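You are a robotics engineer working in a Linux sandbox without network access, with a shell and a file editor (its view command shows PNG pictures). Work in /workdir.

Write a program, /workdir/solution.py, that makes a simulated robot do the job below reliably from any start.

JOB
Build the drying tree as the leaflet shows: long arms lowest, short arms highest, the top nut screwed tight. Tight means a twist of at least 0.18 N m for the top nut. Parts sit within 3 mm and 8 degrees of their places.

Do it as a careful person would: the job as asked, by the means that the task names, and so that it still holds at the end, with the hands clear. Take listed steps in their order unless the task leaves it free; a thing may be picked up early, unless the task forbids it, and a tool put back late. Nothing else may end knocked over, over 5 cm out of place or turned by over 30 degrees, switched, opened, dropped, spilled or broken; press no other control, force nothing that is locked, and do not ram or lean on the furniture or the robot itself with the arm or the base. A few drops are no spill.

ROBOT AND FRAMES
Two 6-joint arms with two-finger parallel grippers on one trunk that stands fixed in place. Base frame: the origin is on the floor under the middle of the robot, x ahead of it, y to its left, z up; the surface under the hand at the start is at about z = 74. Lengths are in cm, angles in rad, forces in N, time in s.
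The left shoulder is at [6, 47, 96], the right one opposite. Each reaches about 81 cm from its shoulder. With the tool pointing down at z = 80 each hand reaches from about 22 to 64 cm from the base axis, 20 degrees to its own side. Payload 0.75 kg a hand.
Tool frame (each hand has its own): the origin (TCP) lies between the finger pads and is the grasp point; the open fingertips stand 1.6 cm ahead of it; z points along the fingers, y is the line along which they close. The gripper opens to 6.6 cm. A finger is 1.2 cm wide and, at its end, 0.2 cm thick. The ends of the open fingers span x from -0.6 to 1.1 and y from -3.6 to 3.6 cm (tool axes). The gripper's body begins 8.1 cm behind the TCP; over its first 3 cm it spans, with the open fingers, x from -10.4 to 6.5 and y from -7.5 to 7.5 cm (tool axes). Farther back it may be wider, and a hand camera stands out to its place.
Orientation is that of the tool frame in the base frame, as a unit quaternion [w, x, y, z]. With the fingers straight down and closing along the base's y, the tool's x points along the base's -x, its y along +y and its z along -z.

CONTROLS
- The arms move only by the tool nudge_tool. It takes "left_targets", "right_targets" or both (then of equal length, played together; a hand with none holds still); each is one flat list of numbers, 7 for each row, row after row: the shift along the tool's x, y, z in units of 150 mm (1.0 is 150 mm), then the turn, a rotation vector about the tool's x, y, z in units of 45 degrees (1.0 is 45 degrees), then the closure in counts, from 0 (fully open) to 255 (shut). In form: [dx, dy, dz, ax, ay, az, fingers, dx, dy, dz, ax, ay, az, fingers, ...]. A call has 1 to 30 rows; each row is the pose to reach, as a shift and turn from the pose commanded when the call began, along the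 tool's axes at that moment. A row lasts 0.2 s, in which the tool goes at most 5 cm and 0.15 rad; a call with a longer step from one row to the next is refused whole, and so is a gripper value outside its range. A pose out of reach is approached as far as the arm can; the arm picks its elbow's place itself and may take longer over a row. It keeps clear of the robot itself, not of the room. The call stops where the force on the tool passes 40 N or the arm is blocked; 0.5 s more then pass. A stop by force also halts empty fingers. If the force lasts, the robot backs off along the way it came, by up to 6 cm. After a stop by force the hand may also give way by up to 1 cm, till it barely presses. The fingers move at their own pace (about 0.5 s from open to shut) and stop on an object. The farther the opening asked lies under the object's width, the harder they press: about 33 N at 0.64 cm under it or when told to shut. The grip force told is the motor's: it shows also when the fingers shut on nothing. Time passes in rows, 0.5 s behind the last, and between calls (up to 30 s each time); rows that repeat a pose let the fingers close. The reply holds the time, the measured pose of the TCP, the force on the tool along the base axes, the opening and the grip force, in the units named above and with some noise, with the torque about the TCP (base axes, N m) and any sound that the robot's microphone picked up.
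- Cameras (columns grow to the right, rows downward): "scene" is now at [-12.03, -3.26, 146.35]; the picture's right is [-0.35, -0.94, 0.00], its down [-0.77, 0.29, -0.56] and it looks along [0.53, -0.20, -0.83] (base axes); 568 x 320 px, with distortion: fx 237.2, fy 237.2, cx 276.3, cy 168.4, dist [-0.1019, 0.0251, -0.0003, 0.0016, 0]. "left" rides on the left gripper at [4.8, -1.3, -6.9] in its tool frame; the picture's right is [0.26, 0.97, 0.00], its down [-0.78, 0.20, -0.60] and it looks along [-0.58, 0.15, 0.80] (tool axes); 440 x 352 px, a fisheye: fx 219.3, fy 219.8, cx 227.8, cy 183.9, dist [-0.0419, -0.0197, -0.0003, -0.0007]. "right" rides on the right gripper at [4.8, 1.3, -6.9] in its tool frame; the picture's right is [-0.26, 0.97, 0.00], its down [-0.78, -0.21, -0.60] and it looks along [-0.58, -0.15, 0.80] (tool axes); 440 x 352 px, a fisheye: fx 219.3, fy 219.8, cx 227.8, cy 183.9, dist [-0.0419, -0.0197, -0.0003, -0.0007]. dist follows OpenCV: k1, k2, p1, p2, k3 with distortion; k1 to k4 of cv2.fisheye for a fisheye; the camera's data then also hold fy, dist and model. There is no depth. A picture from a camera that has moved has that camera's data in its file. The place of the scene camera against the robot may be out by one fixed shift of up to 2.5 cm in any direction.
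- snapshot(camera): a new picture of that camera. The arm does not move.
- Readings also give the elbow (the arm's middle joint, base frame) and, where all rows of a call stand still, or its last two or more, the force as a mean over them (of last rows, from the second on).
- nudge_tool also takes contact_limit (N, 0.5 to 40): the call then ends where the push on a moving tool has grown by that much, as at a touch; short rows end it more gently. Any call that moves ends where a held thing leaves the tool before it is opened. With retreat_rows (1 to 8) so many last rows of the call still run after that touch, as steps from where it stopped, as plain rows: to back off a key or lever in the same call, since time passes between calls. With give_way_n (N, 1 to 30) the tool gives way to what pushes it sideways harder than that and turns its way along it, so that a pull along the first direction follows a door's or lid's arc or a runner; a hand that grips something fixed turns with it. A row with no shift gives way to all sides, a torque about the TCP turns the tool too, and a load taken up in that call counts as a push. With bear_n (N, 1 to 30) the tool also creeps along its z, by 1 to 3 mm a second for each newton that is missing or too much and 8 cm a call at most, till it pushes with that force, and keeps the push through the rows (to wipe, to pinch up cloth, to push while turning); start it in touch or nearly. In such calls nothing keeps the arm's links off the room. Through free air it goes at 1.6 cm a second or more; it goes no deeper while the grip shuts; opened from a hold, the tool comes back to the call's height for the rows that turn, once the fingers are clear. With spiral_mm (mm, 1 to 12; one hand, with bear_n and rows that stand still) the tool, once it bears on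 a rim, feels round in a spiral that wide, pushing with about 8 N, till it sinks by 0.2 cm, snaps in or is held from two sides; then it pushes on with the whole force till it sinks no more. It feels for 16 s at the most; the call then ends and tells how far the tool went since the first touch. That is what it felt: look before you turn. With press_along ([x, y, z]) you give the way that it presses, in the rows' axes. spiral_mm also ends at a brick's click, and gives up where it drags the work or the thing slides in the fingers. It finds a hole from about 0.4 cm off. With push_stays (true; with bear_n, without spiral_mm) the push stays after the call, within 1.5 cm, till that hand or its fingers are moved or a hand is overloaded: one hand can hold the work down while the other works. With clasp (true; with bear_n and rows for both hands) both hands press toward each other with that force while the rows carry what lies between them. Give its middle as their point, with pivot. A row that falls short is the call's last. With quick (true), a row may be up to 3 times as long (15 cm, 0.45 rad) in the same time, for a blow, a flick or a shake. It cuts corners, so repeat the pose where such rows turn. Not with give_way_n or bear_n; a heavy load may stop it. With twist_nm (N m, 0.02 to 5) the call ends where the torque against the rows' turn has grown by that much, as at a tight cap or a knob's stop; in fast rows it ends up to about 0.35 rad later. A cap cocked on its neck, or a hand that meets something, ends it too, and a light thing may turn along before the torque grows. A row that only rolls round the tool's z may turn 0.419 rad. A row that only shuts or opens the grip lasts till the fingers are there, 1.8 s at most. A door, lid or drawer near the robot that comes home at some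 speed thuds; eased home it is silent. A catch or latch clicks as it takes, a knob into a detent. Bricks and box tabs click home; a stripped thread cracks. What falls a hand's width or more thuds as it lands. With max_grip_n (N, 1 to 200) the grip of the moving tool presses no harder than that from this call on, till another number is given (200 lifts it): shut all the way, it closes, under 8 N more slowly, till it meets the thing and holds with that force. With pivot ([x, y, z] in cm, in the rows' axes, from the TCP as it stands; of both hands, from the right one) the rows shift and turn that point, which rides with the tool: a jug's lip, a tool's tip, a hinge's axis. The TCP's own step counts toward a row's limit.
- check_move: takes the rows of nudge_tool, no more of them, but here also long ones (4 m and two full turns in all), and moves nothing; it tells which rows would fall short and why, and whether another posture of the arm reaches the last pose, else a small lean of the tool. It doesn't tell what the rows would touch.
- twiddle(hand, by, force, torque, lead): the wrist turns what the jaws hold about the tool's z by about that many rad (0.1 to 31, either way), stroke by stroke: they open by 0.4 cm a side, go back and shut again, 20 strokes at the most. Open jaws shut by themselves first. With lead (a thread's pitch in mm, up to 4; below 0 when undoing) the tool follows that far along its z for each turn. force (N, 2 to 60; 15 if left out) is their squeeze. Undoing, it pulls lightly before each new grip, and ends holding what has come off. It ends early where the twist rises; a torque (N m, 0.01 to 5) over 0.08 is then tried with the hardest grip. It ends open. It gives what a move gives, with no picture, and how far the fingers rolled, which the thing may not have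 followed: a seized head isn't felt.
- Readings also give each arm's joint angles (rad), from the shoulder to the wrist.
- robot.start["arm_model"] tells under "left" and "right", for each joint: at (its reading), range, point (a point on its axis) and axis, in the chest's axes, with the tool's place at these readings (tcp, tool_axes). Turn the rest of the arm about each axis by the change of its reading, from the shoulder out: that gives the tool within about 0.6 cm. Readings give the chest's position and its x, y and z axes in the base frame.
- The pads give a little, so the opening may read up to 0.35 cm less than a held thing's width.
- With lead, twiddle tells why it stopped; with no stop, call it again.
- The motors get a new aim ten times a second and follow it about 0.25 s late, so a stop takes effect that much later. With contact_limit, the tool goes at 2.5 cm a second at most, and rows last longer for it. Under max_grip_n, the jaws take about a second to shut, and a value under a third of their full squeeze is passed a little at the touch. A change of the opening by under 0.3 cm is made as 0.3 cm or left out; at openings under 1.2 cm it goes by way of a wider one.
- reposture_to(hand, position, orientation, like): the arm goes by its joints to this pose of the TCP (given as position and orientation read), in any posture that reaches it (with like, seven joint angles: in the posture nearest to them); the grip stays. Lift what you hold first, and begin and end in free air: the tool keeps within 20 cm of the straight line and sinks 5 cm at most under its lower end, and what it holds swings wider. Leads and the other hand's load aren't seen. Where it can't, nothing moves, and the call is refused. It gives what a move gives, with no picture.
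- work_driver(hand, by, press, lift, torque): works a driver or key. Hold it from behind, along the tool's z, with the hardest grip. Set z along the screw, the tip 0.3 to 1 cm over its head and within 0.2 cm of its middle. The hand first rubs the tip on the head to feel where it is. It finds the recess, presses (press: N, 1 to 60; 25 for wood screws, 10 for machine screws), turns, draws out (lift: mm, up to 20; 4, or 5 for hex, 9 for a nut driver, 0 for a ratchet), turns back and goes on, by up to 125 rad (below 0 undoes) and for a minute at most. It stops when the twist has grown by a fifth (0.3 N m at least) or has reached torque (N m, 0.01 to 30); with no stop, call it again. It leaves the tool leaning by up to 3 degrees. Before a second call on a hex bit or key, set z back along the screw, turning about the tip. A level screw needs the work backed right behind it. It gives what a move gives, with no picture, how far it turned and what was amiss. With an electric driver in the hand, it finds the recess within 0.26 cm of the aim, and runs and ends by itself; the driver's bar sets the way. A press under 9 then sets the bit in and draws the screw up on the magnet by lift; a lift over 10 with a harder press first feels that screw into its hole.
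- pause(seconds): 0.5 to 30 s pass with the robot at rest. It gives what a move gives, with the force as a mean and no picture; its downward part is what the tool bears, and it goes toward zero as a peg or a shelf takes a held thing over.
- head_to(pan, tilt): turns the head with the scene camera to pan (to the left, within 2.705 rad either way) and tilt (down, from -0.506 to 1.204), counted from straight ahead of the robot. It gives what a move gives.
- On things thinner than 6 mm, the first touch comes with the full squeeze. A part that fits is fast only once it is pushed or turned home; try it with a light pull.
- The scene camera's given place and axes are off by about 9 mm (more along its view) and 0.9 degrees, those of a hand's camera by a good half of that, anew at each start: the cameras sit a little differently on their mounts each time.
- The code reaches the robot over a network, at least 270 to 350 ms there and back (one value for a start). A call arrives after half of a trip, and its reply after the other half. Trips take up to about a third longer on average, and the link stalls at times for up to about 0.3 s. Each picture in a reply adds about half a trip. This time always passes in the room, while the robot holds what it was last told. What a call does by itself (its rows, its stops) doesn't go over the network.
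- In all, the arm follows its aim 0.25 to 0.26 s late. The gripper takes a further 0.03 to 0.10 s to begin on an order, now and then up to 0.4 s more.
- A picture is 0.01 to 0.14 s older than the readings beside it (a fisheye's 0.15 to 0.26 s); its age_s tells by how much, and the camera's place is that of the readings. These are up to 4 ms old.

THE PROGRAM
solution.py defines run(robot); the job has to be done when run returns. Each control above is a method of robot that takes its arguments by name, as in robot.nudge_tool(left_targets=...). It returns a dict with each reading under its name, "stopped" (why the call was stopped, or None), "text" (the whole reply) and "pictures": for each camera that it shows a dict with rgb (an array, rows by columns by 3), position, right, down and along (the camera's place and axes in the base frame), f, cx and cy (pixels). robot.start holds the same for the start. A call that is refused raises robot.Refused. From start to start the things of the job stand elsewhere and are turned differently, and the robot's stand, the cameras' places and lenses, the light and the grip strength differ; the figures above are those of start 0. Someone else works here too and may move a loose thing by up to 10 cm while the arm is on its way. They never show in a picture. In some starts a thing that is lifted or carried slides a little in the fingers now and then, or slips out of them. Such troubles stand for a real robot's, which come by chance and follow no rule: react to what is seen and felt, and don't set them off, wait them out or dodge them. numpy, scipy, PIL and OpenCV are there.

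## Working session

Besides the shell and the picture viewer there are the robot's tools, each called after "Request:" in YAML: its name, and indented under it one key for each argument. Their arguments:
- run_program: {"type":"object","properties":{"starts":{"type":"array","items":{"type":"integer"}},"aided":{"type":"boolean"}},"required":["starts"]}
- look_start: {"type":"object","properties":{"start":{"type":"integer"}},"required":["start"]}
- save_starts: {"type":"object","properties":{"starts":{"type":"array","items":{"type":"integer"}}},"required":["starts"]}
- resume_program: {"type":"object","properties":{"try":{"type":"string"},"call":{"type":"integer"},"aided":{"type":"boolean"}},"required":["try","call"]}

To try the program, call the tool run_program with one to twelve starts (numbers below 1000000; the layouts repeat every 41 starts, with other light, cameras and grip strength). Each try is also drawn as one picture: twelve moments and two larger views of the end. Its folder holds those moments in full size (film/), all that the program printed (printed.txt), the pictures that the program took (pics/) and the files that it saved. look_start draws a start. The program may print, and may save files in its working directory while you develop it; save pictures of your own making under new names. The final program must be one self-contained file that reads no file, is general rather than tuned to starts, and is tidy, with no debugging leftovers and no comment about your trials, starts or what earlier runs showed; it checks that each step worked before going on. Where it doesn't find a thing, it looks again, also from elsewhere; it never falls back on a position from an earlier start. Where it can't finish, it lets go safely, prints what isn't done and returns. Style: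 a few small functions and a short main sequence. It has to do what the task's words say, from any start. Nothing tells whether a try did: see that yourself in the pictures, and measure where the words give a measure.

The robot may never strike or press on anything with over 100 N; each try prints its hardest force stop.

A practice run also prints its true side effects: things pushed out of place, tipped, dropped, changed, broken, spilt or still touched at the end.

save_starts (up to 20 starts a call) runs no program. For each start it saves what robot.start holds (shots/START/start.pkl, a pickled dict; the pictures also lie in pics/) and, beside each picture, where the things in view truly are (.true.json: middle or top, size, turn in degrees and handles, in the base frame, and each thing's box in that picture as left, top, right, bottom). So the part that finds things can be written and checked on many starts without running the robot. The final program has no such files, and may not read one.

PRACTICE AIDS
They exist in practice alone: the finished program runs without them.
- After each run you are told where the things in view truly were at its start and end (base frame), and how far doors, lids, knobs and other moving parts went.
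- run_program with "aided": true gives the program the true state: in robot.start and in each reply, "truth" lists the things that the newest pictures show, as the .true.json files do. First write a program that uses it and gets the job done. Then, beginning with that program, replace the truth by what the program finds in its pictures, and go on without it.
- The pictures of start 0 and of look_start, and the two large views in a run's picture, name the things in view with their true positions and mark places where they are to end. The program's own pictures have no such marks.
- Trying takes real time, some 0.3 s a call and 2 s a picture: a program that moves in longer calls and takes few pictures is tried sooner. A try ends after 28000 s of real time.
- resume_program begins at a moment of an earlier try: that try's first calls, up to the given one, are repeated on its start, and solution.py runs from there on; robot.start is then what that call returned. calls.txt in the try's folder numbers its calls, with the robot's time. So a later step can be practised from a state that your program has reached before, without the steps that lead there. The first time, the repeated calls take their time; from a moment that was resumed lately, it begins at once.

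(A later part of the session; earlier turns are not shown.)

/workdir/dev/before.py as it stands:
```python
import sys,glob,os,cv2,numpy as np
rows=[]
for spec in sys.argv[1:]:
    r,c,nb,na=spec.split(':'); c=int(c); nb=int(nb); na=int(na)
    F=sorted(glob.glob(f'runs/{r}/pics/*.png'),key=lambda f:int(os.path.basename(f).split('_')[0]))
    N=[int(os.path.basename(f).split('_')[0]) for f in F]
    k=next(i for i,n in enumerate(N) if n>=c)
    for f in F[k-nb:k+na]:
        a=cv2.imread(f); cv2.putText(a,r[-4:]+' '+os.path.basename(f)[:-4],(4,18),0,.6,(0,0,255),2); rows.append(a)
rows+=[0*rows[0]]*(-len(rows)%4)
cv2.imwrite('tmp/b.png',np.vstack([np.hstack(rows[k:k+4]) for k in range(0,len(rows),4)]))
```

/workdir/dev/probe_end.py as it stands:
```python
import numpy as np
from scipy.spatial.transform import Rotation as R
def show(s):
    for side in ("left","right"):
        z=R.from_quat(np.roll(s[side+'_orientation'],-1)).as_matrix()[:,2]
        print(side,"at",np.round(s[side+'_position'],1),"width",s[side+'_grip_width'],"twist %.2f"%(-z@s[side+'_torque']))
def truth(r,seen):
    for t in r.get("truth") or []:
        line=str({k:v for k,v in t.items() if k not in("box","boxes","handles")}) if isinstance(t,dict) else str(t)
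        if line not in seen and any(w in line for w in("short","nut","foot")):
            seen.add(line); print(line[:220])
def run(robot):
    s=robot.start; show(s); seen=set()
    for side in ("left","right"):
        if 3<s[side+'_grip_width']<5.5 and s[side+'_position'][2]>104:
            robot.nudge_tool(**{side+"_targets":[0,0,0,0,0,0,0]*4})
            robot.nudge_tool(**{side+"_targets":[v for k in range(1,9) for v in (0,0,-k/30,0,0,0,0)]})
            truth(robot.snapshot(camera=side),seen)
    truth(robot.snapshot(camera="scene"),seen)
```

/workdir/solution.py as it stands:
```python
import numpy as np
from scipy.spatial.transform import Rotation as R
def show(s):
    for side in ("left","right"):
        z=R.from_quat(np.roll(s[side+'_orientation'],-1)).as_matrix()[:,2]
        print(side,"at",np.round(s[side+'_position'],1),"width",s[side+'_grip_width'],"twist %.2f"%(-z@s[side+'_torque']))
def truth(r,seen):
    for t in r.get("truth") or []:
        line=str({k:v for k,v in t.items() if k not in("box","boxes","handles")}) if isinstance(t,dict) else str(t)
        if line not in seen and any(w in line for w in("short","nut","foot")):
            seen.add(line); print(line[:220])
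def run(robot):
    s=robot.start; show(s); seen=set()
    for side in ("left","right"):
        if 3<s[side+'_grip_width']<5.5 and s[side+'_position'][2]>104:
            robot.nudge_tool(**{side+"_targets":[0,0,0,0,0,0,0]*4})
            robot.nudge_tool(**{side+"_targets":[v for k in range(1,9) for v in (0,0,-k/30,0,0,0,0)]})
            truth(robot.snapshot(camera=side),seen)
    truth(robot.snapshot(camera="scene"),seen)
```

Request:
resume_program:
  try: "054_start1020"
  call: 150
  aided: true

```text
start 1020: the program ran to its end; ended at 339 s after 1 calls; force stops 0; side effects: none; picture: runs/055_start1020/film.png
truly, at the start (base frame, cm): drying tree foot middle [41.8, -16.0, 76.9], turned -4.0 degrees; drip dish middle [52.9, 19.5, 74.8], turned 79.0 degrees; post middle [58.4, -18.1, 80.1], turned -74.0 degrees; hub middle [58.1, -7.3, 75.0], turned -11.0 degrees; long arm middle [31.1, 2.1, 74.6], turned 2.0 degrees; long arm middle [41.3, -30.2, 76.5], turned -3.0 degrees; long arm middle [33.7, 18.8, 76.5], turned -7.0 degrees; long arm middle [39.0, -59.0, 74.6], turned 6.0 degrees; post middle [60.8, -31.7, 80.1], turned -78.0 degrees; hub middle [52.0, -39.2, 75.0], turned -90.0 degrees; medium arm middle [32.7, 22.6, 76.5], turned -7.0 degrees; medium arm middle [39.5, -37.4, 76.5], turned -3.0 degrees; medium arm middle [33.2, 26.2, 76.5], turned -7.0 degrees; medium arm middle [39.3, -41.0, 76.5], turned -3.0 degrees; threaded top post middle [58.4, -45.6, 79.5], turned -115.0 degrees; hub middle [48.9, -49.9, 75.0], turned -85.0 degrees
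truly, at the end (base frame, cm): drying tree foot middle [33.4, -18.3, 76.9], turned -11.0 degrees; drip dish middle [52.9, 19.5, 74.8], turned 79.0 degrees; post middle [58.4, -18.1, 80.1], turned -74.0 degrees; hub middle [58.1, -7.3, 75.0], turned -11.0 degrees; long arm middle [31.1, 2.1, 74.6], turned 2.0 degrees; long arm middle [41.3, -30.2, 76.5], turned -3.0 degrees; long arm middle [33.7, 18.8, 76.5], turned -7.0 degrees; long arm middle [39.0, -59.0, 74.6], turned 6.0 degrees; post middle [60.8, -31.7, 80.1], turned -78.0 degrees; hub middle [52.0, -39.2, 75.0], turned -90.0 degrees; medium arm middle [32.7, 22.6, 76.5], turned -7.0 degrees; medium arm middle [39.5, -37.4, 76.5], turned -3.0 degrees; medium arm middle [33.2, 26.2, 76.5], turned -7.0 degrees; medium arm middle [39.3, -41.0, 76.5], turned -3.0 degrees; threaded top post middle [58.4, -45.6, 79.5], turned -115.0 degrees; hub middle [48.9, -49.9, 75.0], turned -85.0 degrees
left at [32.7 59.2 99.7] width 6.59 twist 0.07
right at [ 45.  -13.9  93.3] width 6.55 twist -0.07
{'name': 'drying tree foot', 'centre': [33.4, -18.3, 76.9], 'size': [16.0, 16.0, 5.8], 'yaw': -11.0, 'tilt': 0, 'foot_top_z': [74.0, 79.8]}
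{'name': 'drip dish', 'centre': [52.9, 19.5, 74.8], 'size': [14.2, 14.2, 1.7], 'yaw': 79.0, 'tilt': 0, 'foot_top_z': [74.0, 75.7]}
{'name': 'post', 'centre': [58.4, -18.1, 80.1], 'size': [2.6, 2.6, 12.3], 'yaw': -74.0, 'tilt': 0, 'foot_top_z': [74.0, 86.3]}
{'name': 'hub', 'centre': [58.1, -7.3, 75.0], 'size': [5.9, 5.9, 2.0], 'yaw': -11.0, 'tilt': 0, 'foot_top_z': [74.0, 76.0]}
{'name': 'long arm', 'centre': [31.1, 2.1, 74.6], 'size': [18.6, 1.2, 3.9], 'yaw': 2.0, 'tilt': 90, 'foot_top_z': [74.0, 75.2]}
{'name': 'long arm', 'centre': [41.3, -30.2, 76.5], 'size': [18.6, 1.2, 3.9], 'yaw': -3.0, 'tilt': 0, 'foot_top_z': [74.6, 78.5]}
{'name': 'long arm', 'centre': [33.7, 18.8, 76.5], 'size': [18.6, 1.2, 3.9], 'yaw': -7.0, 'tilt': 0, 'foot_top_z': [74.6, 78.5]}
{'name': 'long arm', 'centre': [39.0, -59.0, 74.6], 'size': [18.6, 1.2, 3.9], 'yaw': 6.0, 'tilt': 90, 'foot_top_z': [74.0, 75.2]}
{'name': 'post', 'centre': [60.8, -31.7, 80.1], 'size': [2.6, 2.6, 12.3], 'yaw': -78.0, 'tilt': 0, 'foot_top_z': [74.0, 86.3]}
{'name': 'hub', 'centre': [52.0, -39.2, 75.0], 'size': [5.9, 5.9, 2.0], 'yaw': -90.0, 'tilt': 0, 'foot_top_z': [74.0, 76.0]}
{'name': 'medium arm', 'centre': [32.7, 22.6, 76.5], 'size': [15.6, 1.2, 3.9], 'yaw': -7.0, 'tilt': 0, 'foot_top_z': [74.6, 78.5]}
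{'name': 'medium arm', 'centre': [39.5, -37.4, 76.5], 'size': [15.6, 1.2, 3.9], 'yaw': -3.0, 'tilt': 0, 'foot_top_z': [74.6, 78.5]}
{'name': 'medium arm', 'centre': [33.2, 26.2, 76.5], 'size': [15.6, 1.2, 3.9], 'yaw': -7.0, 'tilt': 0, 'foot_top_z': [74.6, 78.5]}
{'name': 'medium arm', 'centre': [39.3, -41.0, 76.5], 'size': [15.6, 1.2, 3.9], 'yaw': -3.0, 'tilt': 0, 'foot_top_z': [74.6, 78.5]}
{'name': 'threaded top post', 'centre': [58.4, -45.6, 79.5], 'size': [2.6, 2.6, 10.9], 'yaw': -115.0, 'tilt': 0, 'foot_top_z': [74.0, 84.9]}
{'name': 'hub', 'centre': [48.9, -49.9, 75.0], 'size': [5.9, 5.9, 2.0], 'yaw': -85.0, 'tilt': 0, 'foot_top_z': [74.0, 76.0]}
```

```bash
cd /workdir && sed -i 's/("short","nut","foot")/("short","nut")/' dev/probe_end.py && cp dev/probe_end.py solution.py
```

```text
(no output)
```

Request:
resume_program:
  try: "054_start1015"
  call: 1390
  aided: true

```text
start 1015: the program ran to its end; ended at 2902 s after 4 calls; force stops 0; side effects: none; picture: runs/056_start1015/film.png
truly, at the start (base frame, cm): drying tree foot middle [40.3, -11.1, 76.9], turned 56.0 degrees; drip dish middle [54.2, 34.0, 74.8], turned -15.0 degrees; post middle [63.5, -22.5, 80.1], turned -105.0 degrees; hub middle [56.6, -13.3, 75.0], turned 103.0 degrees; long arm middle [33.1, 17.5, 76.5], turned -9.0 degrees; long arm middle [33.3, -27.4, 76.5], turned 1.0 degrees; long arm middle [33.7, 21.0, 76.5], turned -9.0 degrees; long arm middle [33.4, -31.0, 76.5], turned 1.0 degrees; post middle [56.0, -21.9, 80.1], turned -70.0 degrees; hub middle [49.3, -28.9, 75.0], turned -106.0 degrees; medium arm middle [32.7, 24.8, 76.5], turned -9.0 degrees; medium arm middle [32.0, -34.6, 76.5], turned 1.0 degrees; medium arm middle [33.3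, 28.4, 76.5], turned -9.0 degrees; medium arm middle [32.1, -38.2, 76.5], turned 1.0 degrees; threaded top post middle [56.6, -42.4, 79.5], turned -64.0 degrees; hub middle [47.2, -42.4, 75.0], turned 71.0 degrees
truly, at the end (base frame, cm): drying tree foot middle [30.5, -7.6, 76.9], turned 37.0 degrees; drip dish middle [30.5, -7.6, 76.0], turned -40.0 degrees; post middle [30.5, -7.6, 92.6], turned -94.0 degrees; hub middle [30.5, -7.6, 104.5], turned 176.0 degrees; long arm middle [31.7, 3.1, 86.3], turned 84.0 degrees; long arm middle [41.2, -8.8, 86.3], turned -6.0 degrees; long arm middle [19.7, -6.4, 86.3], turned 174.0 degrees; long arm middle [29.3, -18.4, 86.3], turned -96.0 degrees; hub middle [30.5, -7.6, 95.0], turned -50.0 degrees; medium arm middle [24.5, -0.4, 95.8], turned 130.0 degrees; medium arm middle [36.4, -14.8, 95.8], turned -50.0 degrees; medium arm middle [37.7, -1.7, 95.8], turned 40.0 degrees; medium arm middle [23.3, -13.5, 95.8], turned -140.0 degrees; threaded top post middle [30.5, -7.6, 101.5], turned 43.0 degrees; hub middle [30.5, -7.6, 85.5], turned 174.0 degrees; short arm middle [31.1, 0.2, 105.4], turned 86.0 degrees
left at [31.8 59.3 99.9] width 2.8 twist -0.04
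right at [ 30.4  -7.6 109.1] width 3.19 twist 0.45
{'name': 'short arm', 'centre': [31.1, 0.2, 105.4], 'size': [12.6, 1.2, 3.9], 'yaw': 86.0, 'tilt': 3, 'foot_top_z': [103.2, 107.7]}
```

```bash
cd /workdir && cp tmp/final_solution.py solution.py && cmp solution.py runs/054_start1015/solution.py && echo restored
python3 dev/before.py 054_start1017:497:1:7 054_start1020:150:5:3
```

```text
restored
```

View /workdir/tmp/b.png

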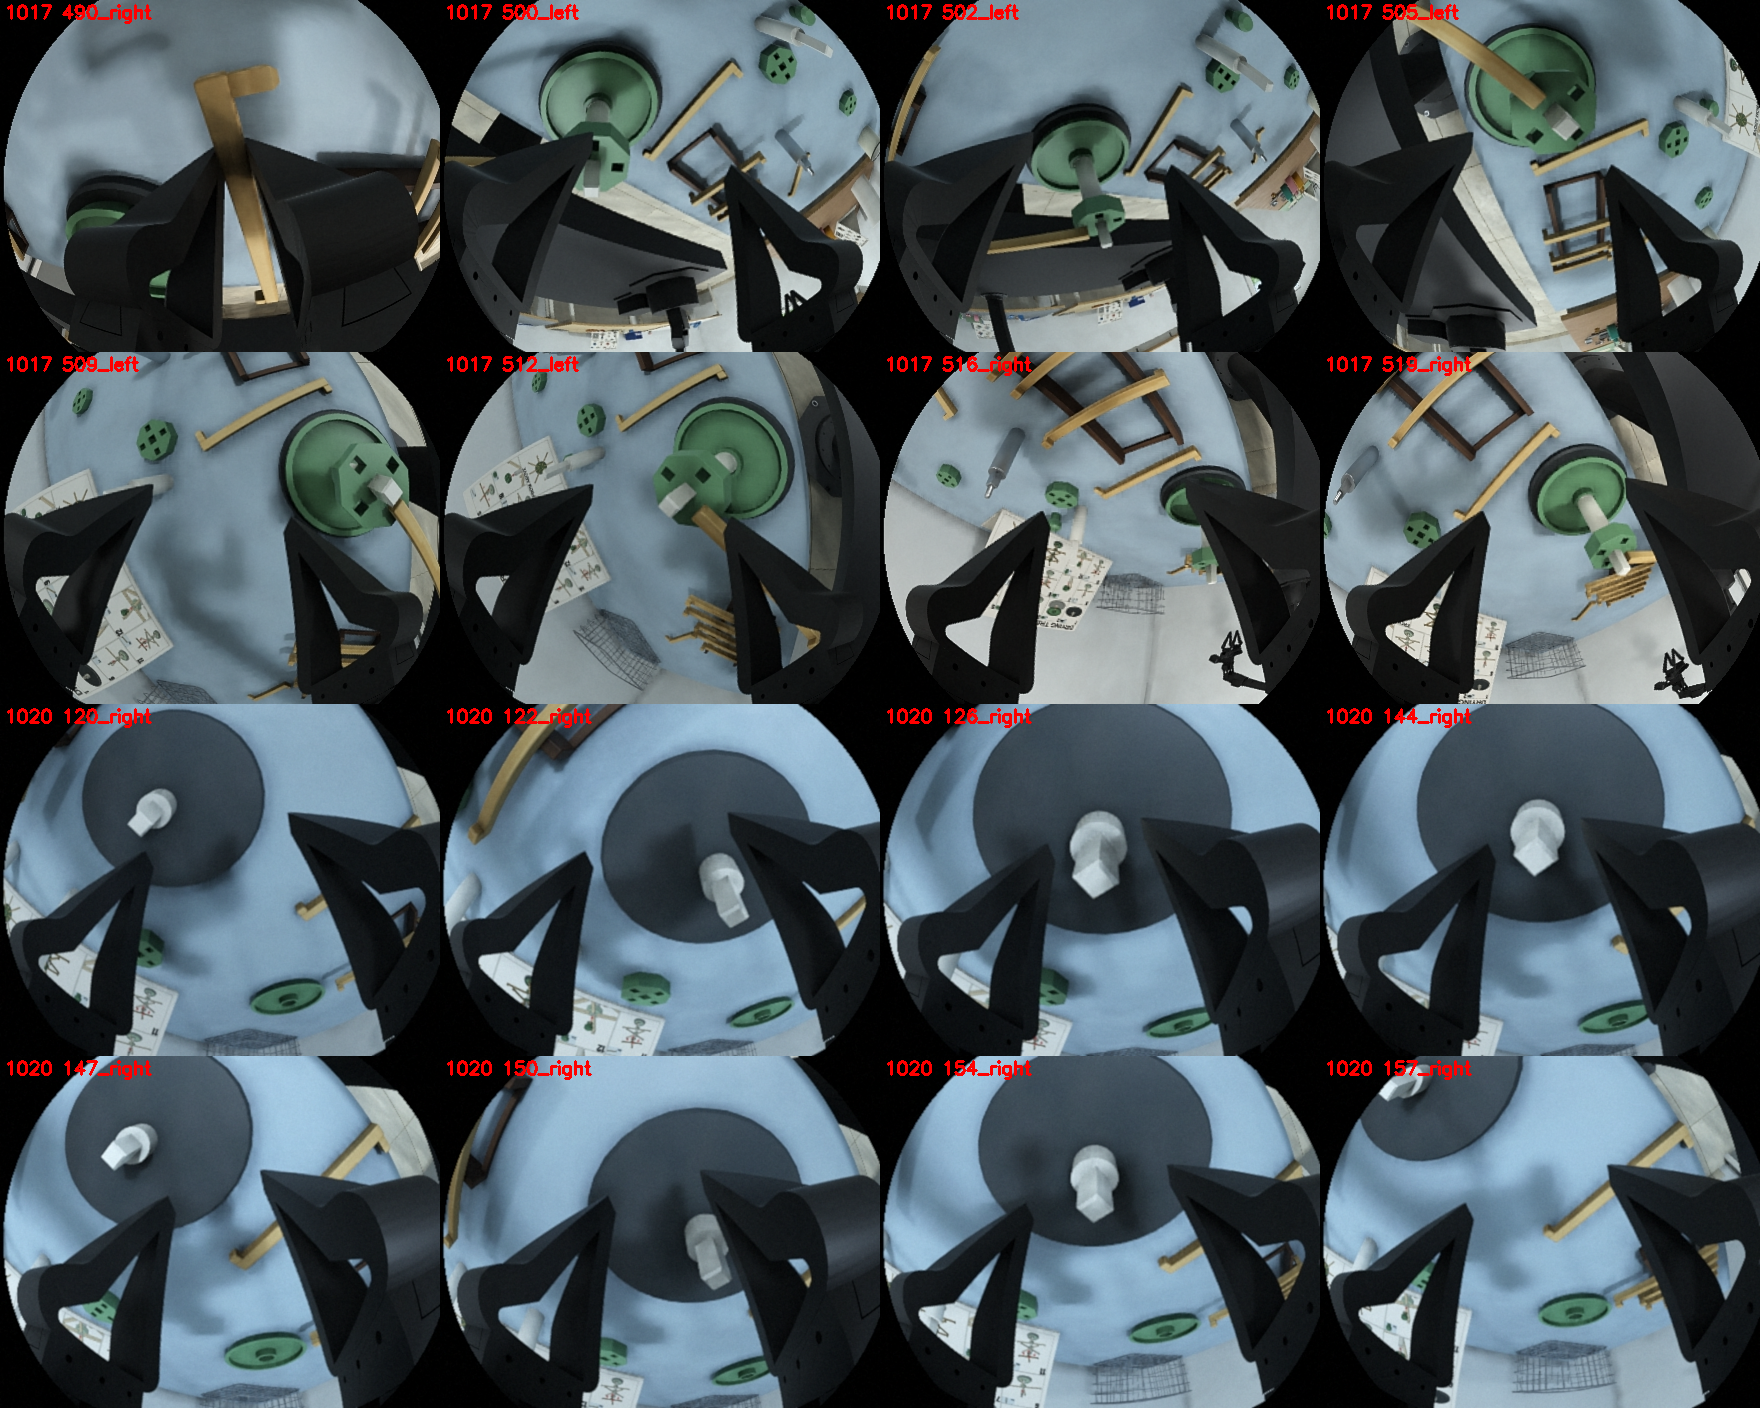

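```bash
cd /workdir && python3 - <<'E'
import glob,os,cv2,numpy as np
ims=[]
for r in sorted(glob.glob('runs/054_*')):
    f=sorted(glob.glob(r+'/pics/*.png'),key=lambda f:int(os.path.basename(f).split('_')[0]))[-1]
    a=cv2.imread(f); cv2.putText(a,r[-4:],(4,18),0,.6,(0,0,255),2); ims.append(a)
ims+=[0*ims[0]]*(-len(ims)%4)
cv2.imwrite('tmp/c.png',np.vstack([np.hstack(ims[k:k+4]) for k in range(0,len(ims),4)]))
E
cmp solution.py runs/054_start1024/solution.py && python3 -c "import solution; print(solution.run)"; grep -n "^import\|^from\|print(" solution.py
```

```text
<function run at 0x7f0f9217aca0>
6:import itertools
7:from collections import Counter
8:from contextlib import suppress
9:from copy import copy
10:from functools import cache, cached_property, partial
12:import cv2
13:import numpy as np
14:from scipy import ndimage
15:from scipy.linalg import block_diag
16:from scipy.optimize import least_squares
17:from scipy.spatial.distance import cdist
2325:        print(f"Not finished: {trouble}. Still to do: {', '.join([*ORDER[len(scene.tree):], 'tightening the nut'])}.")
```

View /workdir/tmp/c.png

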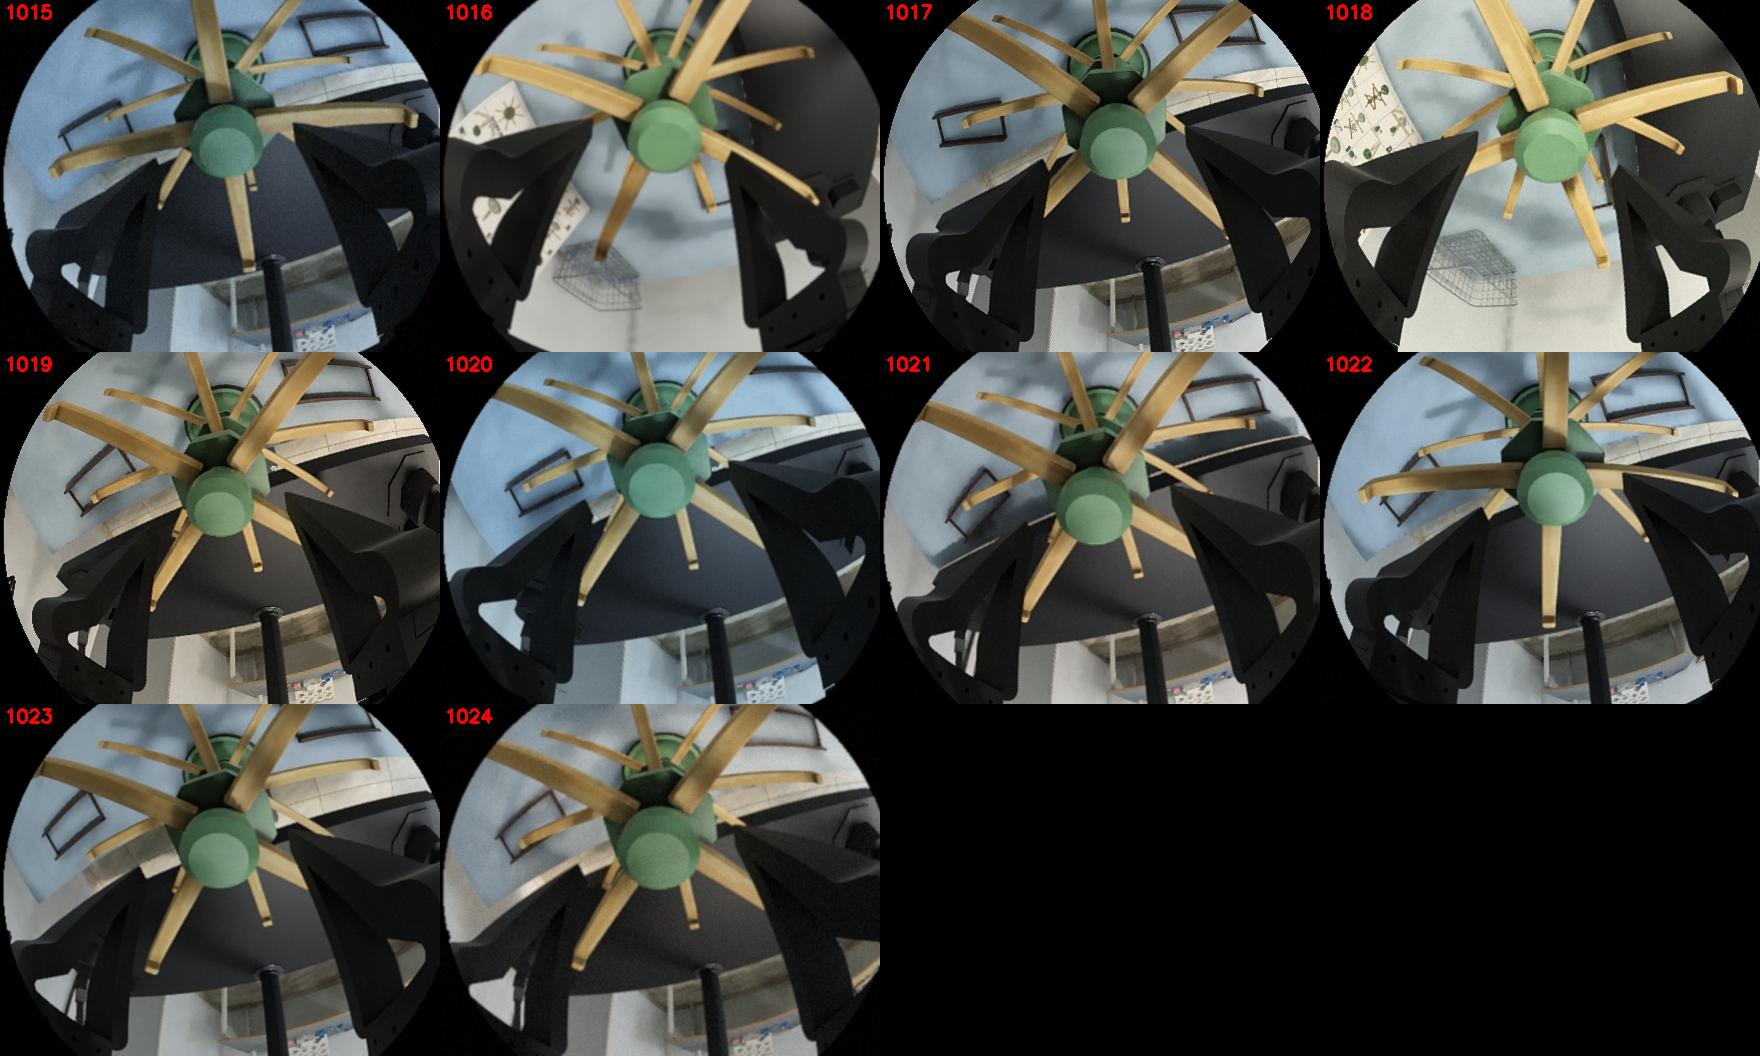

